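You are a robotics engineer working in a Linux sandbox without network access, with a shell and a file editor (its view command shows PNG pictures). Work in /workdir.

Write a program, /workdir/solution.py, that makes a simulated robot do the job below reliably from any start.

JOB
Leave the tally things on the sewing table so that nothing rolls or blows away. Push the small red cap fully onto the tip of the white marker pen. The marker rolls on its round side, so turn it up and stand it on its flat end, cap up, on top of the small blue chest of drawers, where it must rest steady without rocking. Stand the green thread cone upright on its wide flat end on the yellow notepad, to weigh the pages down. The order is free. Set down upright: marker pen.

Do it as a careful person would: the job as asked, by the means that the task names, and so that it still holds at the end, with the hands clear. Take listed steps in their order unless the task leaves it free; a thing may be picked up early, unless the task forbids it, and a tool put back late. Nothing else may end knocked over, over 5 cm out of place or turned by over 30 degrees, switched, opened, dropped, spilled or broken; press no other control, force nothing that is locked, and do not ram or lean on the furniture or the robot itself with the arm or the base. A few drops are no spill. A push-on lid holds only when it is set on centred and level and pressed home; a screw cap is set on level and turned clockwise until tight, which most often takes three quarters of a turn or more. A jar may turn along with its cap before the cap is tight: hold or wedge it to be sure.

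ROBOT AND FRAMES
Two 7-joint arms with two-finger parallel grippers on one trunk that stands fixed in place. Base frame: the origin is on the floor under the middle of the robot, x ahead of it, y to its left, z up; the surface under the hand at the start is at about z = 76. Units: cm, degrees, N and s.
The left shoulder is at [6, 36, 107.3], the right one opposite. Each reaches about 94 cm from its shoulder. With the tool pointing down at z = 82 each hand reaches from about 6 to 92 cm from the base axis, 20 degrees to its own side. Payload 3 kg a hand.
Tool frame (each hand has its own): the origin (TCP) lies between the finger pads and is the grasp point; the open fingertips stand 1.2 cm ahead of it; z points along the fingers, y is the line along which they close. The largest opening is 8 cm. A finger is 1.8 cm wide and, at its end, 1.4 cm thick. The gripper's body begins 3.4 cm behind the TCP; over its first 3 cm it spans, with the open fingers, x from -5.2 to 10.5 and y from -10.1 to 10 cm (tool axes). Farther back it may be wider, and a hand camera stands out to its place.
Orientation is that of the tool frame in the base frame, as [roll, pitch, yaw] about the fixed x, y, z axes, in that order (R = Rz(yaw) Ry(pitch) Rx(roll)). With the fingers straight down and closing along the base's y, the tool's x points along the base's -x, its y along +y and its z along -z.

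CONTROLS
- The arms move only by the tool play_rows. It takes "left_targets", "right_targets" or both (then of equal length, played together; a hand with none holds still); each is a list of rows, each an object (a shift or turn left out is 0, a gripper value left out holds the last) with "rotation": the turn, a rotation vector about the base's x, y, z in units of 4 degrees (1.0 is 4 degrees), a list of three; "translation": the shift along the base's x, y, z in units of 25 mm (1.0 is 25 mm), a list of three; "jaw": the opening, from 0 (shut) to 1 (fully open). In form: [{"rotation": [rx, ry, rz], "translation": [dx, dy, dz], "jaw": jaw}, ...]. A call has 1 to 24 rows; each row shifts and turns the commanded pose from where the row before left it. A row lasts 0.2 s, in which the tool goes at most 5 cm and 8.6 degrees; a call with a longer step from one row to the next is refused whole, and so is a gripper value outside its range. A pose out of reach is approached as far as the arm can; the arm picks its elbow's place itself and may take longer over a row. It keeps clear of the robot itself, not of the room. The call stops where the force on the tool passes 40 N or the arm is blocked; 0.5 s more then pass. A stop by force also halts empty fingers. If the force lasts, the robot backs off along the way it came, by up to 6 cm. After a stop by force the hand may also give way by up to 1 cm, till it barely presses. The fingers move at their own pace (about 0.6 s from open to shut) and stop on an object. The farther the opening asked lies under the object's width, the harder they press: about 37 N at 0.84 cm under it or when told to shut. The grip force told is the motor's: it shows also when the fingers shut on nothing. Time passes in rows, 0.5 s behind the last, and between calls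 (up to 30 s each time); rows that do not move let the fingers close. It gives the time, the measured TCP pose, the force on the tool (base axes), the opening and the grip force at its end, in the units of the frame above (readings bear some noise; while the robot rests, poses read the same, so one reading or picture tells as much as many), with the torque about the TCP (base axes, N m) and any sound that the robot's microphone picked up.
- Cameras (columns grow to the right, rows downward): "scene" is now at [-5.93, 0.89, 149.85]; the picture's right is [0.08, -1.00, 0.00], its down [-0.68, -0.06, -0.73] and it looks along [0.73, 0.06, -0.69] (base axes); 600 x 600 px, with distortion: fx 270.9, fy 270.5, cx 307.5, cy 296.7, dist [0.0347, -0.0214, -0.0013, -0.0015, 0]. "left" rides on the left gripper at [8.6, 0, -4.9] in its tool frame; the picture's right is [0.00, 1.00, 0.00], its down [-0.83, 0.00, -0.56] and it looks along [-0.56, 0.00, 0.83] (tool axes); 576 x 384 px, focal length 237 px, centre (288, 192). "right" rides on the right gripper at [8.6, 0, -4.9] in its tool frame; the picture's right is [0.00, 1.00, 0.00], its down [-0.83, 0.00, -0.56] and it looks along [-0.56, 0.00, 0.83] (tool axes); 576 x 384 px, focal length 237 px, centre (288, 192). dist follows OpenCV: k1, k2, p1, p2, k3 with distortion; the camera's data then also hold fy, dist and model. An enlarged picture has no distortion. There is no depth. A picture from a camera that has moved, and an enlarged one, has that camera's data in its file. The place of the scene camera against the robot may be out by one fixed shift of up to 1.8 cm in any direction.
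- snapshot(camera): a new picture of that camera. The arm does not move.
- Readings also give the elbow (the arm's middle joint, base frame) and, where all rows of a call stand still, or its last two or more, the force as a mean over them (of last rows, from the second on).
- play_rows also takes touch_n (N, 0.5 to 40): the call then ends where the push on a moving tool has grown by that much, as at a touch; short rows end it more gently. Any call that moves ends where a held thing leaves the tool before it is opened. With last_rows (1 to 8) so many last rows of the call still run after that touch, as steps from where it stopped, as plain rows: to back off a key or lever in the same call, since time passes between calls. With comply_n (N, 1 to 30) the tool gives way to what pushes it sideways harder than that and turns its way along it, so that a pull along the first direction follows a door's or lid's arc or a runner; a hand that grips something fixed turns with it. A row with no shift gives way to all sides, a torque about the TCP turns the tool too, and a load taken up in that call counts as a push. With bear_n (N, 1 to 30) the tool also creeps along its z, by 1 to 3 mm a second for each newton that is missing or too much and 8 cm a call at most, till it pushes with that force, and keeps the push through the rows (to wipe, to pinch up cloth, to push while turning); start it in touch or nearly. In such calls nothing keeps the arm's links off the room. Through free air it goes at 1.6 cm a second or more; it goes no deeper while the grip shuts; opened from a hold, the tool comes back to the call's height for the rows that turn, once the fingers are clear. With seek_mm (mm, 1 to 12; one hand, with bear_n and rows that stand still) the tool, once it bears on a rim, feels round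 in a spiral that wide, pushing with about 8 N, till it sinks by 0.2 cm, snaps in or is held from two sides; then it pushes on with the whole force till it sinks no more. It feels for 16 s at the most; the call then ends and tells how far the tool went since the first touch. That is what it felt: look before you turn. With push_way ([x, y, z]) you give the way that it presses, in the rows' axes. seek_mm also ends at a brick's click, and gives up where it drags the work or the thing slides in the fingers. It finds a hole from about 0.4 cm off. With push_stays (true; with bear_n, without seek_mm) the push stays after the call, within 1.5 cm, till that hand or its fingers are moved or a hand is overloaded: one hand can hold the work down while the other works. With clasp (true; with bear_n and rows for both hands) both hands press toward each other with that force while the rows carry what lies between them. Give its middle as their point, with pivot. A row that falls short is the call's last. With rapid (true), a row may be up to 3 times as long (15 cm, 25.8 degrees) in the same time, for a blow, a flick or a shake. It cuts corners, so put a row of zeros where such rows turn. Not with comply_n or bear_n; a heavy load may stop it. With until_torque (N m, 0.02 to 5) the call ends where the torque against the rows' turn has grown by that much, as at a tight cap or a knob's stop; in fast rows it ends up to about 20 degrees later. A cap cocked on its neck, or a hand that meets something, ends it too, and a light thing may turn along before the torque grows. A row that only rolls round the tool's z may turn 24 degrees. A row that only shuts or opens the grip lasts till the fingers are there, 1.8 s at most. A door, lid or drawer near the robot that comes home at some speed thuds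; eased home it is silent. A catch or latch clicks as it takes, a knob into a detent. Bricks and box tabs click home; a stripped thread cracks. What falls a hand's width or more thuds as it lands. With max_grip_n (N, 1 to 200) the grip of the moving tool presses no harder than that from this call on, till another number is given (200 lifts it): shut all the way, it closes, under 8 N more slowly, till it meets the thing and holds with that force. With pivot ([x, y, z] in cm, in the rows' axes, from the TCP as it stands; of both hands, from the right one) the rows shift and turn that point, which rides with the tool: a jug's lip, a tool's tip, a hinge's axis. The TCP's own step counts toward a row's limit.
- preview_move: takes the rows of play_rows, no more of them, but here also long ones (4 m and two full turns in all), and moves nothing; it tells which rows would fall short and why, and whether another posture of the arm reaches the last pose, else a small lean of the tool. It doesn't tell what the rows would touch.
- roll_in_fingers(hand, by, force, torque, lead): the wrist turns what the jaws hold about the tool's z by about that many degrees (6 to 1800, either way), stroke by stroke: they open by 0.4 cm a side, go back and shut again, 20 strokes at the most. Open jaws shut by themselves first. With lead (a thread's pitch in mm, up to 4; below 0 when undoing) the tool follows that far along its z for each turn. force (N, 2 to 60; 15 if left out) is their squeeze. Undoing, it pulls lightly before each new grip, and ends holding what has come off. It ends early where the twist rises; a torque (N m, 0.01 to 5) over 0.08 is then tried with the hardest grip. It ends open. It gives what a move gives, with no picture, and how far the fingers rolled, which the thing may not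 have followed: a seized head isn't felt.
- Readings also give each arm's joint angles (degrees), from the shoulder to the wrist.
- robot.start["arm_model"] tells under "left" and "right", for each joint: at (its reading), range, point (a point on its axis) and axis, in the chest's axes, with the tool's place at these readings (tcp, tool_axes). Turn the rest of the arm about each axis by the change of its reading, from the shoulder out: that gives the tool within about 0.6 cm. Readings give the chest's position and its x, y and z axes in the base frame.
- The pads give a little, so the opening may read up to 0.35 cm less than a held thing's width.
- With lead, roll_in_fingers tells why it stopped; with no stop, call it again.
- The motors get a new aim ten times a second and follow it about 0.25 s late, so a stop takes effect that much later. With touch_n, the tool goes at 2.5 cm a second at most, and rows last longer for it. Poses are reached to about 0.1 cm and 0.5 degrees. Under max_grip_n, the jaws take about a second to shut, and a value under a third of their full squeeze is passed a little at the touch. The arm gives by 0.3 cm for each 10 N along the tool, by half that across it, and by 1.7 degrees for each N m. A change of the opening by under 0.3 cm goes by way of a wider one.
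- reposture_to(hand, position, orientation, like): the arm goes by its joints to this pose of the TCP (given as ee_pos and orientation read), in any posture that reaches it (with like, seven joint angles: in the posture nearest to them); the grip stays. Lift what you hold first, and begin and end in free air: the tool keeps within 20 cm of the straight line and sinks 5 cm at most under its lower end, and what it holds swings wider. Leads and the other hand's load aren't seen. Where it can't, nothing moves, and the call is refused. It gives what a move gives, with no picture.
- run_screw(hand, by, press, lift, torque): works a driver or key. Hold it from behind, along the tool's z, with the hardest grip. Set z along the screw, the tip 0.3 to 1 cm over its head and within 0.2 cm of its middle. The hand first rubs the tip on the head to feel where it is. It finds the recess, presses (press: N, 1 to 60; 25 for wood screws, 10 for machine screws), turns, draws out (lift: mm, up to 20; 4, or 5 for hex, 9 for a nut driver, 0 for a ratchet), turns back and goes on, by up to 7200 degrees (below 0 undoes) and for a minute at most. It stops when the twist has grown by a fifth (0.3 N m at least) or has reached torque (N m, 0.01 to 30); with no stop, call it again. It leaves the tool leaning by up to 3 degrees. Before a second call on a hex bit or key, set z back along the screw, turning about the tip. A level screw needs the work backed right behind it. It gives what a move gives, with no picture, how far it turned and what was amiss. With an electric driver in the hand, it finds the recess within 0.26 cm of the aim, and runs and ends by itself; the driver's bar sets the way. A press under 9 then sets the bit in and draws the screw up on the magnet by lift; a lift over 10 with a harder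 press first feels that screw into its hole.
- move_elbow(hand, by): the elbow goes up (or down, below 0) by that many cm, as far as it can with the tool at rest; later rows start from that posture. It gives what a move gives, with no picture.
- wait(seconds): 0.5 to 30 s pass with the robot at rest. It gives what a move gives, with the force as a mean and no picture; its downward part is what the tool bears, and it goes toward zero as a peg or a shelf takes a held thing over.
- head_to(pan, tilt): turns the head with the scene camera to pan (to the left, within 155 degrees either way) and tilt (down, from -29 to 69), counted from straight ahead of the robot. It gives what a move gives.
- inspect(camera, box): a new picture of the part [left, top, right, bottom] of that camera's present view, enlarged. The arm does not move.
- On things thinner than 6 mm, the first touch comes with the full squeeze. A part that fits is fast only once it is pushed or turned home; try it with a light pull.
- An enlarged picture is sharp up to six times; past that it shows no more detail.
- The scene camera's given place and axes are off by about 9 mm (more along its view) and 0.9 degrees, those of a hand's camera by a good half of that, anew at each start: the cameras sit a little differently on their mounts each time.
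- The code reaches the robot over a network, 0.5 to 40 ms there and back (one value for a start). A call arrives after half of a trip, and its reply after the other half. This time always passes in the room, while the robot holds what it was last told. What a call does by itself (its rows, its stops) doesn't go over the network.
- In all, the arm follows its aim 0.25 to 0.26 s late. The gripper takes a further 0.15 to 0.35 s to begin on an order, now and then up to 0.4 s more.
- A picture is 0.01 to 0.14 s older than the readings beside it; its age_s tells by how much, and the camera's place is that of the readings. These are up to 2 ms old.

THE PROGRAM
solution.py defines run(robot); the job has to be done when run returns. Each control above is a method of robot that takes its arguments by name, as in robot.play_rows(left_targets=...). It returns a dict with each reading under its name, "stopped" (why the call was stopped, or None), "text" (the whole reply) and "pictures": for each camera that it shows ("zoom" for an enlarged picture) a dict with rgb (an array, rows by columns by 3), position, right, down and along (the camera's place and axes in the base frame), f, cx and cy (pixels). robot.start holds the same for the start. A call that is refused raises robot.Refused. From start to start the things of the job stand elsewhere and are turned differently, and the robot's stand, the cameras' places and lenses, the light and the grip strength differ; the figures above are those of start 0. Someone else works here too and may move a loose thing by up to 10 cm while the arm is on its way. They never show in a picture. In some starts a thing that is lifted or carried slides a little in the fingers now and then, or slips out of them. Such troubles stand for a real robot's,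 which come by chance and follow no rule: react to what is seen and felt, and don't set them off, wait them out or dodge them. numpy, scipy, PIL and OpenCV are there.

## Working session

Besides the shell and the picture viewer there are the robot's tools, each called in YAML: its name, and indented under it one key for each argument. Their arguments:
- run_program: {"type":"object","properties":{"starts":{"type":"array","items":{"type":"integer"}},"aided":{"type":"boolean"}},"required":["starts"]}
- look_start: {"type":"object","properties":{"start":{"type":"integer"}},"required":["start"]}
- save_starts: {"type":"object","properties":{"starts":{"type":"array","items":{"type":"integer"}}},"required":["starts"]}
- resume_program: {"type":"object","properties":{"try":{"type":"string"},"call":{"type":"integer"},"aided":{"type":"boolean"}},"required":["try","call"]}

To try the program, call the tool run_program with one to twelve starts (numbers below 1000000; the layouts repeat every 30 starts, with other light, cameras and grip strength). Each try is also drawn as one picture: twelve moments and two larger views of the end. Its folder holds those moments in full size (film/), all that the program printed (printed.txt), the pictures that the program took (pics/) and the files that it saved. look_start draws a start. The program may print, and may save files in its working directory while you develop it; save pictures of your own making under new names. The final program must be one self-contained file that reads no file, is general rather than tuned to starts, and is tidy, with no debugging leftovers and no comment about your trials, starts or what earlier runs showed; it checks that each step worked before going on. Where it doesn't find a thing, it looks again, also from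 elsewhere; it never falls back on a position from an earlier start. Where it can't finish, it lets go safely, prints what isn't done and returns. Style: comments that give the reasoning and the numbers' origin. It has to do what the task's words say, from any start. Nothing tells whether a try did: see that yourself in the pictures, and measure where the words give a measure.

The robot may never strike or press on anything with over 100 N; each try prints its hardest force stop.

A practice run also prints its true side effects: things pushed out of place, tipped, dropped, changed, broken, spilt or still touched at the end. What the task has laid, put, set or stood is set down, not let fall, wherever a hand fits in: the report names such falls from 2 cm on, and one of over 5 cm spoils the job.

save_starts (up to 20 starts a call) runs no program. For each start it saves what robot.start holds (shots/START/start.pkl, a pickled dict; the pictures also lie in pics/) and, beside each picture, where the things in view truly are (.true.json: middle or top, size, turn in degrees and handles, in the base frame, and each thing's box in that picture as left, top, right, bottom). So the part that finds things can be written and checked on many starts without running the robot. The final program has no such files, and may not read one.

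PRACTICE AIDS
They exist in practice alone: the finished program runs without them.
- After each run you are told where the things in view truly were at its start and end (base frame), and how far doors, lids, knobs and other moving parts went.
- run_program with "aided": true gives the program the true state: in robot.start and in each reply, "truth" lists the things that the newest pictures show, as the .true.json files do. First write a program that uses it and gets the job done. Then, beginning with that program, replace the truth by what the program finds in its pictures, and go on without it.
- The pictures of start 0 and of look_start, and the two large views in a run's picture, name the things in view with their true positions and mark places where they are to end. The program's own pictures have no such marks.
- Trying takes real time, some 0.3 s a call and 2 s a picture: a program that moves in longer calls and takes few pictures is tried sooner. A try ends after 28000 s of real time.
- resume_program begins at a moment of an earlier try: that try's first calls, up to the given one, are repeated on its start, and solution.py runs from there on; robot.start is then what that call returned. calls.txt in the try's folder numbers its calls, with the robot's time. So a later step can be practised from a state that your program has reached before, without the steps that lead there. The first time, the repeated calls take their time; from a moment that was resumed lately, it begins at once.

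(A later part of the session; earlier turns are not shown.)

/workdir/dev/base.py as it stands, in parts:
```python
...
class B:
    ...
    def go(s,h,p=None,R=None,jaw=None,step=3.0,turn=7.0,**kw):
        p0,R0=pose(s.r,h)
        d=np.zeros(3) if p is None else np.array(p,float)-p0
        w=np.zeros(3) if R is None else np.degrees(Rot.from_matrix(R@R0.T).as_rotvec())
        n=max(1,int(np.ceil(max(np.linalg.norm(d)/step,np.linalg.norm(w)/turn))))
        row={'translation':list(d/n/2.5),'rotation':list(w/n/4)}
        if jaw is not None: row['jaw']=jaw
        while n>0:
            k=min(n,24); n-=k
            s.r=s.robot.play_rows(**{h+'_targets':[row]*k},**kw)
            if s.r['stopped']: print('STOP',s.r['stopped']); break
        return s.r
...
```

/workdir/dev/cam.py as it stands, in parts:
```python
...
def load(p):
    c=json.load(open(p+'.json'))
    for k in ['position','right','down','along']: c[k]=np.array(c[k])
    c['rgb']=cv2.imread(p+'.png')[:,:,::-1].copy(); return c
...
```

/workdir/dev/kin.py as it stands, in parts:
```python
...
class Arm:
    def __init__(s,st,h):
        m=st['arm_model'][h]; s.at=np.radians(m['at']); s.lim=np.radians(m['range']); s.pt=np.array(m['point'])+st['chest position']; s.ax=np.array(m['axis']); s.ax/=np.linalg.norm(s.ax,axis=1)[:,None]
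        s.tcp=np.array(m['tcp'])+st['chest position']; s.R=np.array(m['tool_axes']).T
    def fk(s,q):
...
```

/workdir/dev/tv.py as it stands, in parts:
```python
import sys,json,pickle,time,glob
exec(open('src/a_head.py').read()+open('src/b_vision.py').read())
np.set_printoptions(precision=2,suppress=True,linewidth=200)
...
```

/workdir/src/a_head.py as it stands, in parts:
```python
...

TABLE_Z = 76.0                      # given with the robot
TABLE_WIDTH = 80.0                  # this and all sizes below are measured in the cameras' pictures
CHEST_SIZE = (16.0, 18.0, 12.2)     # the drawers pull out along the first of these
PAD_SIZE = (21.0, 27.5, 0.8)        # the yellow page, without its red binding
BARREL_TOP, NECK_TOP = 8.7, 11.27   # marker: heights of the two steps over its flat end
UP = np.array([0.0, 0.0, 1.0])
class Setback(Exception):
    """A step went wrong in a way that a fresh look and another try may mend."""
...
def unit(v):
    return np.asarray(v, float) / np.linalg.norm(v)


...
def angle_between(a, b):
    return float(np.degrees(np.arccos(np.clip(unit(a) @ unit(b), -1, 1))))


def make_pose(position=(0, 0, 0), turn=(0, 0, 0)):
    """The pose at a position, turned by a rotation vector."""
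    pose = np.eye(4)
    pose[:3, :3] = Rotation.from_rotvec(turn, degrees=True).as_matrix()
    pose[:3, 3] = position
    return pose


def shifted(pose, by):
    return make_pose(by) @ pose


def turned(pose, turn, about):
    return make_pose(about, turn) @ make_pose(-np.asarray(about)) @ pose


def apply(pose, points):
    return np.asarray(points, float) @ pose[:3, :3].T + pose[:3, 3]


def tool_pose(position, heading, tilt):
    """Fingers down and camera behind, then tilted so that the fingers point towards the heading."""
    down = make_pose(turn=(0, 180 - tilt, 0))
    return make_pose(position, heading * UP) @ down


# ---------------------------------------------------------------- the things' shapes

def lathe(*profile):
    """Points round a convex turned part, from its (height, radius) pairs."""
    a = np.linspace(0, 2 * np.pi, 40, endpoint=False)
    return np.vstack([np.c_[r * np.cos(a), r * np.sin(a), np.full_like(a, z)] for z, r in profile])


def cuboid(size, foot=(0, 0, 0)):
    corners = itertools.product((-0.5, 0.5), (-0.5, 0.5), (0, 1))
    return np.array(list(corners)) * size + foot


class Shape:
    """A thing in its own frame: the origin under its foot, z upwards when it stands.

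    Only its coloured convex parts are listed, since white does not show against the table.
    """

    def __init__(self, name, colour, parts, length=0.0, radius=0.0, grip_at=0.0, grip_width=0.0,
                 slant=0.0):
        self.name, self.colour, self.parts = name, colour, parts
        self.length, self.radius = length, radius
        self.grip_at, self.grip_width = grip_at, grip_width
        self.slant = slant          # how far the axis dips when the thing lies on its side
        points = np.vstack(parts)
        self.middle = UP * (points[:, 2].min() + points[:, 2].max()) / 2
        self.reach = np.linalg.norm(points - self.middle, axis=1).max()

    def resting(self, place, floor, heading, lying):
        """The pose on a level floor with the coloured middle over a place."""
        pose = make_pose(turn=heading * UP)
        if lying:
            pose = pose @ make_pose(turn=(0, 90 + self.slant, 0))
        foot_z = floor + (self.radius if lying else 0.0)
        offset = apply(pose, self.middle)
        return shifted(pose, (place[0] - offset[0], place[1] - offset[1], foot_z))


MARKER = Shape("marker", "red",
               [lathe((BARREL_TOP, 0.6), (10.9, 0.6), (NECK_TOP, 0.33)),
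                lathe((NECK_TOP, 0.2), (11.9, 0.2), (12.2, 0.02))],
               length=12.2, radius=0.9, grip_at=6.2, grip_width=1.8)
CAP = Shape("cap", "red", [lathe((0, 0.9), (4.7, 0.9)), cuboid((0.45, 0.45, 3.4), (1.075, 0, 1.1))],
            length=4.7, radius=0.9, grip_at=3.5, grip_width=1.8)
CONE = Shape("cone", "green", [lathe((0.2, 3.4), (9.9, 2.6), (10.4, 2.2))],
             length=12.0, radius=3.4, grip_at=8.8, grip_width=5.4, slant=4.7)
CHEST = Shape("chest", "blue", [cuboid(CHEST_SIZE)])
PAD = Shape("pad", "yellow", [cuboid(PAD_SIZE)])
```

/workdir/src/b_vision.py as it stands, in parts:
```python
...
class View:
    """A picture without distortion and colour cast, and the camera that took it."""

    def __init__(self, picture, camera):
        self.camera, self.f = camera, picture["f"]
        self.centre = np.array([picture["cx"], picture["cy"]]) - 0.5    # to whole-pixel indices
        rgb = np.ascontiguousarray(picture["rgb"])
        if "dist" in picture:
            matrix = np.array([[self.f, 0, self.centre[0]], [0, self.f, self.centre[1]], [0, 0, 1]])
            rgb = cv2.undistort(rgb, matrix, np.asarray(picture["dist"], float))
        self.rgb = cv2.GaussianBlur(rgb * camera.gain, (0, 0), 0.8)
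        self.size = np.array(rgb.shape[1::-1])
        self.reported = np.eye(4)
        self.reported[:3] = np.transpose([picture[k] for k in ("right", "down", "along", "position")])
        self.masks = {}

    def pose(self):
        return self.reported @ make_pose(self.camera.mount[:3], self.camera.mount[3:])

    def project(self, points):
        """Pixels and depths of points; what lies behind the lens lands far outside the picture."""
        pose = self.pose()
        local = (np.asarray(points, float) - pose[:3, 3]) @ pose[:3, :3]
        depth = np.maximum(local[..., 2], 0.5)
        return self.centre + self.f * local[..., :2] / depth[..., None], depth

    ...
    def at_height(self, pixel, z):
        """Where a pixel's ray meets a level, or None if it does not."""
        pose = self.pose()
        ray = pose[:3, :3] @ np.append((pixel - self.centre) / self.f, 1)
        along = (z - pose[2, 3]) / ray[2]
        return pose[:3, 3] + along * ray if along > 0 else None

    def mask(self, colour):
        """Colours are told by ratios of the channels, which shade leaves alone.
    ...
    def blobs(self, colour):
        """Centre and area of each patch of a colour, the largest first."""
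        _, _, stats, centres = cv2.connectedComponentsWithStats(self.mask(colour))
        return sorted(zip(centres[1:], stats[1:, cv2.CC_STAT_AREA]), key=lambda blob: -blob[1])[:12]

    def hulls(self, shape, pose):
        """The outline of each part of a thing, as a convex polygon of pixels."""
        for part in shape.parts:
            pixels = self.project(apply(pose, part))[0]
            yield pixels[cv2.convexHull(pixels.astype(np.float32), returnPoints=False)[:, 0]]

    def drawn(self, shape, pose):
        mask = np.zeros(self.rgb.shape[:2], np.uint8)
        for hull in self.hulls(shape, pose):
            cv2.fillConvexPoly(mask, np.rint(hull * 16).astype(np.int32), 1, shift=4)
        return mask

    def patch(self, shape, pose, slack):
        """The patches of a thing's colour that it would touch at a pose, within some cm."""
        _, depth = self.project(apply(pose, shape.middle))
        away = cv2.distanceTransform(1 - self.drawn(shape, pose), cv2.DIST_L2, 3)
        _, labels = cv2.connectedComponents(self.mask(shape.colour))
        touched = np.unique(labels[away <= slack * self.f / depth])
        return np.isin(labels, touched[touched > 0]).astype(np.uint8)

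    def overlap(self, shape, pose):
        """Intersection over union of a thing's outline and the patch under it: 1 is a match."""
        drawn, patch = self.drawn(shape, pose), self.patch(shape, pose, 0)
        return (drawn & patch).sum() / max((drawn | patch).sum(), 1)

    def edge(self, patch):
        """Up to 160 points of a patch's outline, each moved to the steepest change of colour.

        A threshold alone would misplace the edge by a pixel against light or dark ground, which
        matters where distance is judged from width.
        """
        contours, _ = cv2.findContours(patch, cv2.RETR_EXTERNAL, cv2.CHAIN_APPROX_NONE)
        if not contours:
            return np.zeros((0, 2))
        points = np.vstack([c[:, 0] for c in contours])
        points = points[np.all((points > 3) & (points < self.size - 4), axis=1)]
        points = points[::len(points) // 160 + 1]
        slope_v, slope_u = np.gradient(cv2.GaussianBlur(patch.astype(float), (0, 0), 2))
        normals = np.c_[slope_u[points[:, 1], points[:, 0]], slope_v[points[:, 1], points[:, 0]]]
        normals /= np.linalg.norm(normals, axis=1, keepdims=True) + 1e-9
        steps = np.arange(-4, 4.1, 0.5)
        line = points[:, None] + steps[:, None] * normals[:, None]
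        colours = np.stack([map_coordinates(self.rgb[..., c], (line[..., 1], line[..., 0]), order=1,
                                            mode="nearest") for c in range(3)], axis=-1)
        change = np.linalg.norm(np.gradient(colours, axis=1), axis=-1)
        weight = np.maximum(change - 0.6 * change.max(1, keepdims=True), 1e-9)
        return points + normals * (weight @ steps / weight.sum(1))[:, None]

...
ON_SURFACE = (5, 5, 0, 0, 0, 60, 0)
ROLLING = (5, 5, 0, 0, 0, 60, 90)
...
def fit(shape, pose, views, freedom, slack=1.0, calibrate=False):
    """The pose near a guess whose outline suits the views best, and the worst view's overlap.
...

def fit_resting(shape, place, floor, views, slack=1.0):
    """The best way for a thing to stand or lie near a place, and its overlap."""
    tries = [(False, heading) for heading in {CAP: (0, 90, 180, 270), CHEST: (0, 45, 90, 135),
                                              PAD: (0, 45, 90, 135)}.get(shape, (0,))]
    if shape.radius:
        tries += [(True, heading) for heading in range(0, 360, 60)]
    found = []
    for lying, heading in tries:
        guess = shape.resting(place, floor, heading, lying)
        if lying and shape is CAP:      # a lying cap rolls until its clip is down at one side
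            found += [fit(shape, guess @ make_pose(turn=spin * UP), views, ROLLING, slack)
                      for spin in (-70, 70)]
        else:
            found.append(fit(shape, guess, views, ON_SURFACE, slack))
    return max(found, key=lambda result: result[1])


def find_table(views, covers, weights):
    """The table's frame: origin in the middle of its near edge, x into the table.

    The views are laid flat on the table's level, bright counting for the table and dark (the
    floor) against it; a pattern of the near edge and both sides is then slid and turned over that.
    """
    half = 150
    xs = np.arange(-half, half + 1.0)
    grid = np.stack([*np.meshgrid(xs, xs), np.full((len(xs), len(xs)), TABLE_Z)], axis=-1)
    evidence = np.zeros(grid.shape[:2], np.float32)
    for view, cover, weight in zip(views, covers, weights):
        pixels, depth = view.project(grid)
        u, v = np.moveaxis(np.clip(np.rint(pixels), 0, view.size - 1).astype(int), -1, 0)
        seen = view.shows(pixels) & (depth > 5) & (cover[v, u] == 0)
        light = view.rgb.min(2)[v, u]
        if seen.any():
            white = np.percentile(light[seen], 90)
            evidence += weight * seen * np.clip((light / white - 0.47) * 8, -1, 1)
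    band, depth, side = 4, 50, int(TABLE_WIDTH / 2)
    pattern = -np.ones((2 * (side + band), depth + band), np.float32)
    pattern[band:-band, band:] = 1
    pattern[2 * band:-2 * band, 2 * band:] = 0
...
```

```bash
cd /workdir && python3 - <<'E'
s=open('src/a_head.py').read()
a=s.index('class Shape:')
s=s[:a]+'''class Shape:
    """A thing in its own frame: the origin under its foot, z upwards when it stands.

    Only its coloured convex parts are listed, since white does not show against the table.
    A grip is the TCP's height on the axis, the tool's tilt from it, and a price for that choice.
    """

    def __init__(self, name, colour, parts, match, length=0.0, radius=0.0, slant=0.0, grips=()):
        self.name, self.colour, self.parts, self.grips = name, colour, parts, grips
        self.match = match          # the least overlap with a picture that counts as seeing it
        self.length, self.radius = length, radius
        self.slant = slant          # how far the axis dips when the thing lies on its side
        self.opening = min(2 * radius + 2.6, FULL_OPENING)      # leaves 1.3 cm beside each finger
        points = np.vstack(parts)
        self.middle = UP * (points[:, 2].min() + points[:, 2].max()) / 2
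        self.reach = np.linalg.norm(points - self.middle, axis=1).max()

    def resting(self, floor, heading, lying):
        """The pose on a level floor, with the coloured middle over the base frame's origin."""
        pose = make_pose(turn=heading * UP)
        if lying:
            pose = pose @ make_pose(turn=(0, 90 + self.slant, 0))
        x, y, _ = apply(pose, self.middle)
        return shifted(pose, (-x, -y, floor + (self.radius if lying else 0.0)))


# Grips tilted below zero come from the side with the camera towards the top, as a lying thing
# needs.  The cone is held just under the end of its winding, where the palm clears its tube.
MARKER = Shape("marker", "red",
               [lathe((BARREL_TOP, 0.56), (10.75, 0.56), (11.33, 0.29)),
                lathe((11.33, 0.19), (11.92, 0.19), (12.2, 0.02))],
               match=0.75, length=12.2, radius=0.9, grips=((6.2, -78, 0), (6.2, -62, 5)))
CAP = Shape("cap", "red",
            [lathe((0, 0.9), (4.49, 0.9), (4.75, 0.7)), cuboid((0.44, 0.32, 3.5), (1.02, 0, 0.82))],
            match=0.78, length=4.75, radius=0.9,
            grips=((3.5, 20, 0), (3.5, 32, 3), (3.6, 45, 10), (3.4, -62, 30), (3.4, -78, 35)))
CONE = Shape("cone", "green", [lathe((0.4, 2.95), (1.2, 3.38), (10.3, 2.43))],
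             match=0.65, length=12.0, radius=3.4, slant=6.0,
             grips=((9.0, 10, 0), (9.0, 28, 1), (9.0, 45, 4), (8.0, -80, 40)))
CHEST = Shape("chest", "blue", [cuboid(CHEST_SIZE)], match=0.6)
PAD = Shape("pad", "yellow", [cuboid(PAD_SIZE)], match=0.6)
'''
s=s.replace("BARREL_TOP, NECK_TOP = 8.7, 11.27 ","BARREL_TOP, NECK_TOP = 8.77, 11.27")
s=s.replace('TABLE_Z = 76.0                      # given with the robot','TABLE_Z, FULL_OPENING = 76.0, 8.0   # given with the robot')
s=s.replace('''def tool_pose(''','''def stands(pose):
    return pose[2, 2] > 0.9


def tool_pose(''')
s=s.replace('''    return make_pose(position, heading * UP) @ down
''','''    return make_pose(position, heading * UP) @ down


def backed_off(tool, distance):
    return tool @ make_pose(-distance * UP)
''')
open('src/a_head.py','w').write(s)

s=open('src/b_vision.py').read()
s=s.replace('''    """A picture without distortion and colour cast, and the camera that took it."""

    def __init__(self, picture, camera):''','''    """A picture without distortion and colour cast, and the camera that took it.

    What lies behind the given balls (the arms) counts as unseen.
    """

    def __init__(self, picture, camera, balls=()):''')
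s=s.replace('''        self.masks = {}

''','''        self.masks = {}
        self.clear = np.ones(rgb.shape[:2], np.uint8)
        for ball in balls:
            (u, v), depth = self.project(ball[:3])
            if depth > ball[3] + 1:
                cv2.circle(self.clear, (round(u), round(v)), round(self.f * ball[3] / depth), 0, -1)

''')
s=s.replace('''        """Centre and area of each patch of a colour, the largest first."""
        _, _, stats, centres = cv2.connectedComponentsWithStats(self.mask(colour))
        return sorted(zip(centres[1:], stats[1:, cv2.CC_STAT_AREA]), key=lambda blob: -blob[1])[:12]
''','''        """Centre and area of each patch of a colour, the largest first."""
        _, _, stats, centres = cv2.connectedComponentsWithStats(self.mask(colour))
        return sorted(zip(centres[1:], stats[1:, cv2.CC_STAT_AREA]), key=lambda blob: -blob[1])[:15]
''')
s=s.replace('''    def patch(self, shape''','''    def share_seen(self, shape, pose):
        """How much of a thing's outline lies in the picture and clear of the arms."""
        whole = max(cv2.contourArea(hull.astype(np.float32)) for hull in self.hulls(shape, pose))
        return (self.drawn(shape, pose) & self.clear).sum() / max(whole, 1)

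    def patch(self, shape''')
s=s.replace('''        return (drawn & patch).sum() / max((drawn | patch).sum(), 1)''','''        return (drawn & patch & self.clear).sum() / max(((drawn | patch) & self.clear).sum(), 1)''')
s=s.replace('''        points = points[::len(points) // 160 + 1]
''','''        points = points[self.clear[points[:, 1], points[:, 0]] > 0]
        points = points[::len(points) // 160 + 1]
''')
a=s.index('def fit_resting'); b=s.index('def find_table')
s=s[:a]+'''def freedom_at_rest(shape, pose):
    return ROLLING if shape is CAP and not stands(pose) else ON_SURFACE


def resting_poses(shape, view, pixel, floor):
    """The ways in which a thing may stand or lie on a floor and show at a pixel."""
    headings = {CAP: range(0, 360, 90), CHEST: range(0, 180, 30), PAD: range(0, 180, 30)}
    poses = [shape.resting(floor, heading, False) for heading in headings.get(shape, (0,))]
    if shape.radius:
        spins = (-60, 60) if shape is CAP else (0,)     # a lying cap rolls until its clip is down
        poses += [shape.resting(floor, heading, True) @ make_pose(turn=spin * UP)
                  for heading in range(0, 360, 30) for spin in spins]
    places = [view.at_height(pixel, apply(pose, shape.middle)[2]) for pose in poses]
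    return [shifted(pose, place * (1, 1, 0)) for pose, place in zip(poses, places) if place is not None]


def best_fit(shape, guesses, view):
    """Fits the five likeliest of some guesses; gives the best pose and its overlap."""
    guesses = sorted(guesses, key=lambda guess: -view.overlap(shape, guess))[:5]
    fits = [fit(shape, guess, [view], freedom_at_rest(shape, guess), slack=0) for guess in guesses]
    return max(fits, key=lambda result: result[1])


'''+s[b:]
s=s.replace('def find_table(views, covers, weights):','def find_table(views, weights):')
s=s.replace('for view, cover, weight in zip(views, covers, weights):','for view, weight in zip(views, weights):')
s=s.replace('(cover[v, u] == 0)','(view.clear[v, u] > 0)')
open('src/b_vision.py','w').write(s)
E
cat > src/c_motion.py <<'E'


# ---------------------------------------------------------------- the arms

# The hand and wrist as balls in the tool frame: x, y, z, radius.
HAND_BALLS = ([(0, y, z, 2.4) for y in (-8, -4, 0, 4, 8) for z in (-6, -10)]
              + [(-3.2, 0, -6.8, 2.4), (4.8, 0, -7.5, 2.4), (8.7, 0, -6.6, 2.4), (0, -7, -14, 2.5),
                 (0, 7, -14, 2.5), (0, 0, -15, 4.6), (0, 0, -20, 5), (0, 0, -25, 5.5)])
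CAMERA_PLACE = (8.6, 0, -4.9)


def tool_balls(opening, load=None, grip=None):
    """The hand with its fingers at an opening, and with a thing held at a pose in the tool frame."""
    balls = HAND_BALLS + [(0, side * (opening / 2 + out), z, radius) for side in (-1, 1)
                          for out, z, radius in ((0.7, 0.3, 0.9), (1.0, -1.2, 1.1), (1.2, -2.8, 1.3))]
    if load:
        heights = np.linspace(0.6 * load.radius, load.length - load.radius, 5)
        balls = balls + [(*apply(grip, height * UP), load.radius) for height in heights]
    return np.array(balls, float)


def placed(poses, balls):
    """Balls carried by each of many poses."""
    centres = balls[:, :3] @ poses[:, :3, :3].swapaxes(1, 2) + poses[:, None, :3, 3]
    return np.concatenate([centres, np.broadcast_to(balls[:, 3:], (*centres.shape[:2], 1))], axis=2)


def differences(starts, goals):
    """Shifts and turns (in radians) that lead from many poses to their goals."""
    turns = Rotation.from_matrix(goals[:, :3, :3] @ starts[:, :3, :3].swapaxes(1, 2))
    return goals[:, :3, 3] - starts[:, :3, 3], turns.as_rotvec()


class Arm:
    """One arm: its controls, its latest readings, what it holds, and a model of its joints."""

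    def __init__(self, robot, side):
        self.robot, self.side = robot, side
        self.outwards = 1 if side == "left" else -1
        self.load = self.grip = self.taken_at = None    # the thing, its pose in the tool frame
        self.read(robot.start)

        model = robot.start["arm_model"][side]
        trunk = np.array(robot.start["chest position"])
        self.points, self.axes = model["point"] + trunk, np.array([unit(a) for a in model["axis"]])
        self.zero, self.limits = np.array(model["at"]), np.transpose(model["range"]).astype(float)
        self.limits[0, 3] = 30      # at 27 degrees the elbow is straight and the arm loses its way
        self.tool = np.eye(4)
        self.tool[:3] = np.transpose([*model["tool_axes"], model["tcp"] + trunk])
        self.twists = np.zeros((7, 4, 4))
        for twist, axis, point in zip(self.twists, self.axes, self.points):
            twist[:3] = np.cross(axis, [*np.eye(3), -point]).T
        self.shoulder = self.points[0]

        # The forearm is a tube up from the wrist, with a plate on the side of the robot's middle.
        elbow, wrist = self.points[3:5]
        along = self.axes[4] * np.sign(self.axes[4] @ (elbow - wrist))
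        plate = -7.5 * self.outwards * self.axes[5]
        self.elbow_ball = np.array([(*elbow, 9.0)])
        self.forearm_balls = np.array([(*(wrist + d * along), 6.0) for d in (0, 8, 16, 24, 32)]
                                      + [(*(wrist + d * along + plate), 5.5) for d in (0, 8, 16)])

    def links(self, joints):
        """For many sets of joint angles: how far each link has moved, and then the tool's pose."""
        angles = np.radians(joints - self.zero)[:, :, None, None]
        turns = np.eye(4) + np.sin(angles) * self.twists + (1 - np.cos(angles)) * (self.twists @ self.twists)
        links = list(itertools.accumulate(turns.swapaxes(0, 1), np.matmul))
        return np.stack(links + [links[-1] @ self.tool], axis=1)

    def balls(self, joints, on_tool):
        links = self.links(joints)
        return np.concatenate([placed(links[:, 3], self.elbow_ball), placed(links[:, 4], self.forearm_balls),
                               placed(links[:, 7], on_tool)], axis=1)

    def solve(self, joints, goals, rounds):
        """Joint angles for many goals, and which were reached.

        Damped least squares with 30 cm counting as one radian picks the elbow as the robot does.
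        """
        for remaining in range(rounds, -1, -1):
            links = self.links(joints)
            shifts, turns = differences(links[:, 7], goals)
            errors = np.c_[shifts / 30, turns]
            if not remaining:
                return joints, np.linalg.norm(errors, axis=1) < 0.005
            axes = np.einsum("nkij,kj->nki", links[:, :7, :3, :3], self.axes)
            points = np.einsum("nkij,kj->nki", links[:, :7, :3, :3], self.points) + links[:, :7, :3, 3]
            rates = np.concatenate([np.cross(axes, links[:, 7:, :3, 3] - points) / 30, axes], axis=2)
            damped = rates.swapaxes(1, 2) @ rates + 1e-3 * np.eye(6)
            steps = np.degrees(rates @ np.linalg.solve(damped, errors[..., None]))[..., 0]
            steps /= np.maximum(1, abs(steps).max(1, keepdims=True) / 20)
            joints = np.clip(joints + steps, *self.limits)

    def read(self, reply):
        self.pose = make_pose(reply[f"{self.side}_ee_pos"])
        self.pose[:3, :3] = Rotation.from_euler("xyz", reply[f"{self.side}_orientation"], degrees=True).as_matrix()
        self.joints = np.array(reply[f"{self.side}_joint angles"], float)
        self.opening = reply[f"{self.side}_opening"]
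        self.stopped, self.text = reply["stopped"], reply["text"]

    def play(self, rows, **options):
        self.read(self.robot.play_rows(**{f"{self.side}_targets": rows}, **options))
        if self.load and self.opening < self.load.radius:
            lost, self.load = self.load, None
            raise Setback(f"the {lost.name} slipped out of the fingers", lost)

    def set_opening(self, opening):
        if abs(opening - self.opening) > 0.3:
            self.play([{"jaw": opening / FULL_OPENING}])

    def slide(self, goal, pace, **options):
        """A straight move at some cm a row (and twice that in degrees); says if it was stopped."""
        shift, turn = (d[0] for d in differences(self.pose[None], goal[None]))
        turn = np.degrees(turn)
        count = int(max(np.linalg.norm(shift) / pace, np.linalg.norm(turn) / max(2 * pace, 1))) + 1
        row = {"translation": (shift / count / 2.5).tolist(), "rotation": (turn / count / 4).tolist()}
        for done in range(0, count, 24):
            self.play([row] * min(24, count - done), **options)
            if self.stopped:
                return True
        return False

    def move(self, goal, pace=None):
        """A move through free air: 20 cm a second, or 12 with a load."""
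        if self.slide(goal, pace or (2.4 if self.load else 4.0)):
            raise Setback(f"the {self.side} arm was stopped: {self.stopped}")
        if np.linalg.norm(self.pose[:3, 3] - goal[:3, 3]) > 1 or angle_between(self.pose[:3, 0], goal[:3, 0]) > 4:
            raise Setback(f"the {self.side} arm fell short of its goal")

    def feel(self, goal, pace, force):
        """A move that ends at a touch; says if there was one.  It overshoots by about one row."""
        return self.slide(goal, pace, touch_n=force)


# ---------------------------------------------------------------- planning

def block(pose, low, high, margin):
    """An obstacle: a box between two corners in a pose's frame, padded all round."""
    return np.linalg.inv(pose @ make_pose(np.add(low, high) / 2)), np.subtract(high, low) / 2, margin


class Rehearsal:
    """Prices postures and straight moves of an arm, many at a time; infinity rules one out.

    One unit is a step of 3 cm in free air.  Coming within 4 cm of an obstacle or 15 degrees of a
    joint's end costs extra, since neither the model nor the things' places are exact.
    """

    def __init__(self, arm, blocks, on_tool):
        self.arm, self.on_tool = arm, on_tool
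        frames, self.halves, self.margins = (np.array(column) for column in zip(*blocks))
        self.axes, self.origins = frames[:, :3, :3].reshape(-1, 3).T, frames[:, :3, 3]
        # An arm that is too close to something already may still move away from it.
        self.least = np.minimum(self.gaps(arm.joints[None])[0] - 0.1, 0)

    def distances(self, points):
        local = (points @ self.axes).reshape(*points.shape[:-1], -1, 3) + self.origins
        outside = np.maximum(abs(local) - self.halves, 0)
        return np.sqrt(np.einsum("...i,...i", outside, outside)) - self.margins

    def gaps(self, joints):
        balls = self.arm.balls(joints, self.on_tool)
        return (self.distances(balls[..., :3]) - balls[..., 3:]).min(1)

    def strain(self, joints):
        gaps = self.gaps(joints)
        leeway = np.minimum(joints - self.arm.limits[0], self.arm.limits[1] - joints)
        cost = 8 * (np.maximum(1 - gaps / 4, 0) ** 2).sum(1) + 5 * (np.maximum(1 - leeway / 15, 0) ** 2).sum(1)
        return np.where((gaps > self.least).all(1) & (leeway > 0).all(1), cost, np.inf)

    def sweep(self, joints, goals, costs):
        """The joint angles after straight moves, and the costs so far with theirs added."""
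        joints, costs = joints.copy(), np.array(costs, float)
        starts = self.arm.links(joints)[:, 7]
        shifts, turns = differences(starts, goals)
        counts = np.maximum(np.linalg.norm(shifts, axis=1) / 3, np.linalg.norm(turns, axis=1) / 0.12) // 1 + 1
        for step in itertools.count(1):
            going = np.flatnonzero((counts >= step) & np.isfinite(costs))
            if not len(going):
                return joints, costs
            share, aims = step / counts[going, None], starts[going]
            aims[:, :3, 3] += share * shifts[going]
            aims[:, :3, :3] = Rotation.from_rotvec(share * turns[going]).as_matrix() @ aims[:, :3, :3]
            after, reached = self.arm.solve(joints[going], aims, 2)
            travel = np.maximum(1, abs(after - joints[going]).max(1) / 10) ** 2
            costs[going] += np.where(reached, travel + self.strain(after), np.inf)
            joints[going] = after

    def follow(self, joints, paths, costs):
        """The costs so far with those of some straight moves, one after the other, added."""
        for goals in paths.swapaxes(0, 1):
            joints, costs = self.sweep(joints, goals, costs)
        return costs


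def screen(far, near, options, costs):
    """Prices options without the way there.  An option is a pose in free air, judged by the far
    rehearsal, and the straight moves that follow it, judged by the near one."""
    joints, reached = far.arm.solve(np.tile(far.arm.joints, (len(options), 1)), options[:, 0], 30)
    costs = costs + np.where(reached, far.strain(joints), np.inf)
    return near.follow(joints, options[:, 1:], costs + abs(joints - far.arm.joints).max(1) / 10)


def plan(far, near, options, costs, random):
    """The index of the best option and the poses that lead to its first, or None.

    A tree of straight moves grows from the arm's posture through random poses, which lie above
    and between the start, the goals and the free air before the robot.
    """
    arm = far.arm
    rough = screen(far, near, options, costs)
    chosen = [index for index in np.argsort(rough)[:10] if np.isfinite(rough[index])]
    if not chosen:
        return None
    tree = fresh = [(0.0, arm.joints, [])]
    best = (np.inf, None)
    for depth in range(7):
        pairs = list(itertools.product(fresh, chosen))
        if pairs:
            index = np.array([index for _, index in pairs])
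            joints, totals = far.sweep(np.array([node[1] for node, _ in pairs]), options[index, 0],
                                       costs[index] + [node[0] for node, _ in pairs])
            totals = near.follow(joints, options[index, 1:], totals)
            (_, _, route), winner = pairs[totals.argmin()]
            if totals.min() < best[0]:
                best = (totals.min(), (winner, route + [options[winner, 0]]))
        if best[0] < rough.min() + 15 + 40 * depth:
            break
        parents = [tree[k] for k in random.integers(len(tree), size=60)]
        stops = np.array([waypoint(arm, options[random.choice(chosen), 0], random) for _ in parents])
        joints, totals = far.sweep(np.array([node[1] for node in parents]), stops, [node[0] for node in parents])
        fresh = [(totals[k], joints[k], parents[k][2] + [stops[k]])
                 for k in np.argsort(totals)[:25] if np.isfinite(totals[k])]
        tree = tree + fresh
    return best[1]


def waypoint(arm, goal, random):
    easy = tool_pose(arm.shoulder + (35, 0, 0), 0, 0)
    poses = np.array([arm.pose, goal, easy])
    weights = random.dirichlet((0.5, 0.5, 0.25))
    stop = make_pose(weights @ poses[:, :3, 3] + random.normal(0, 7, 3) * (1, 1, 0) + random.uniform(0, 20) * UP)
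    stop[:3, :3] = Rotation.from_matrix(poses[:, :3, :3]).mean(weights).as_matrix()
    return turned(stop, random.normal(0, (8, 8, 20)), stop[:3, 3])
E
```

```text
(no output)
```

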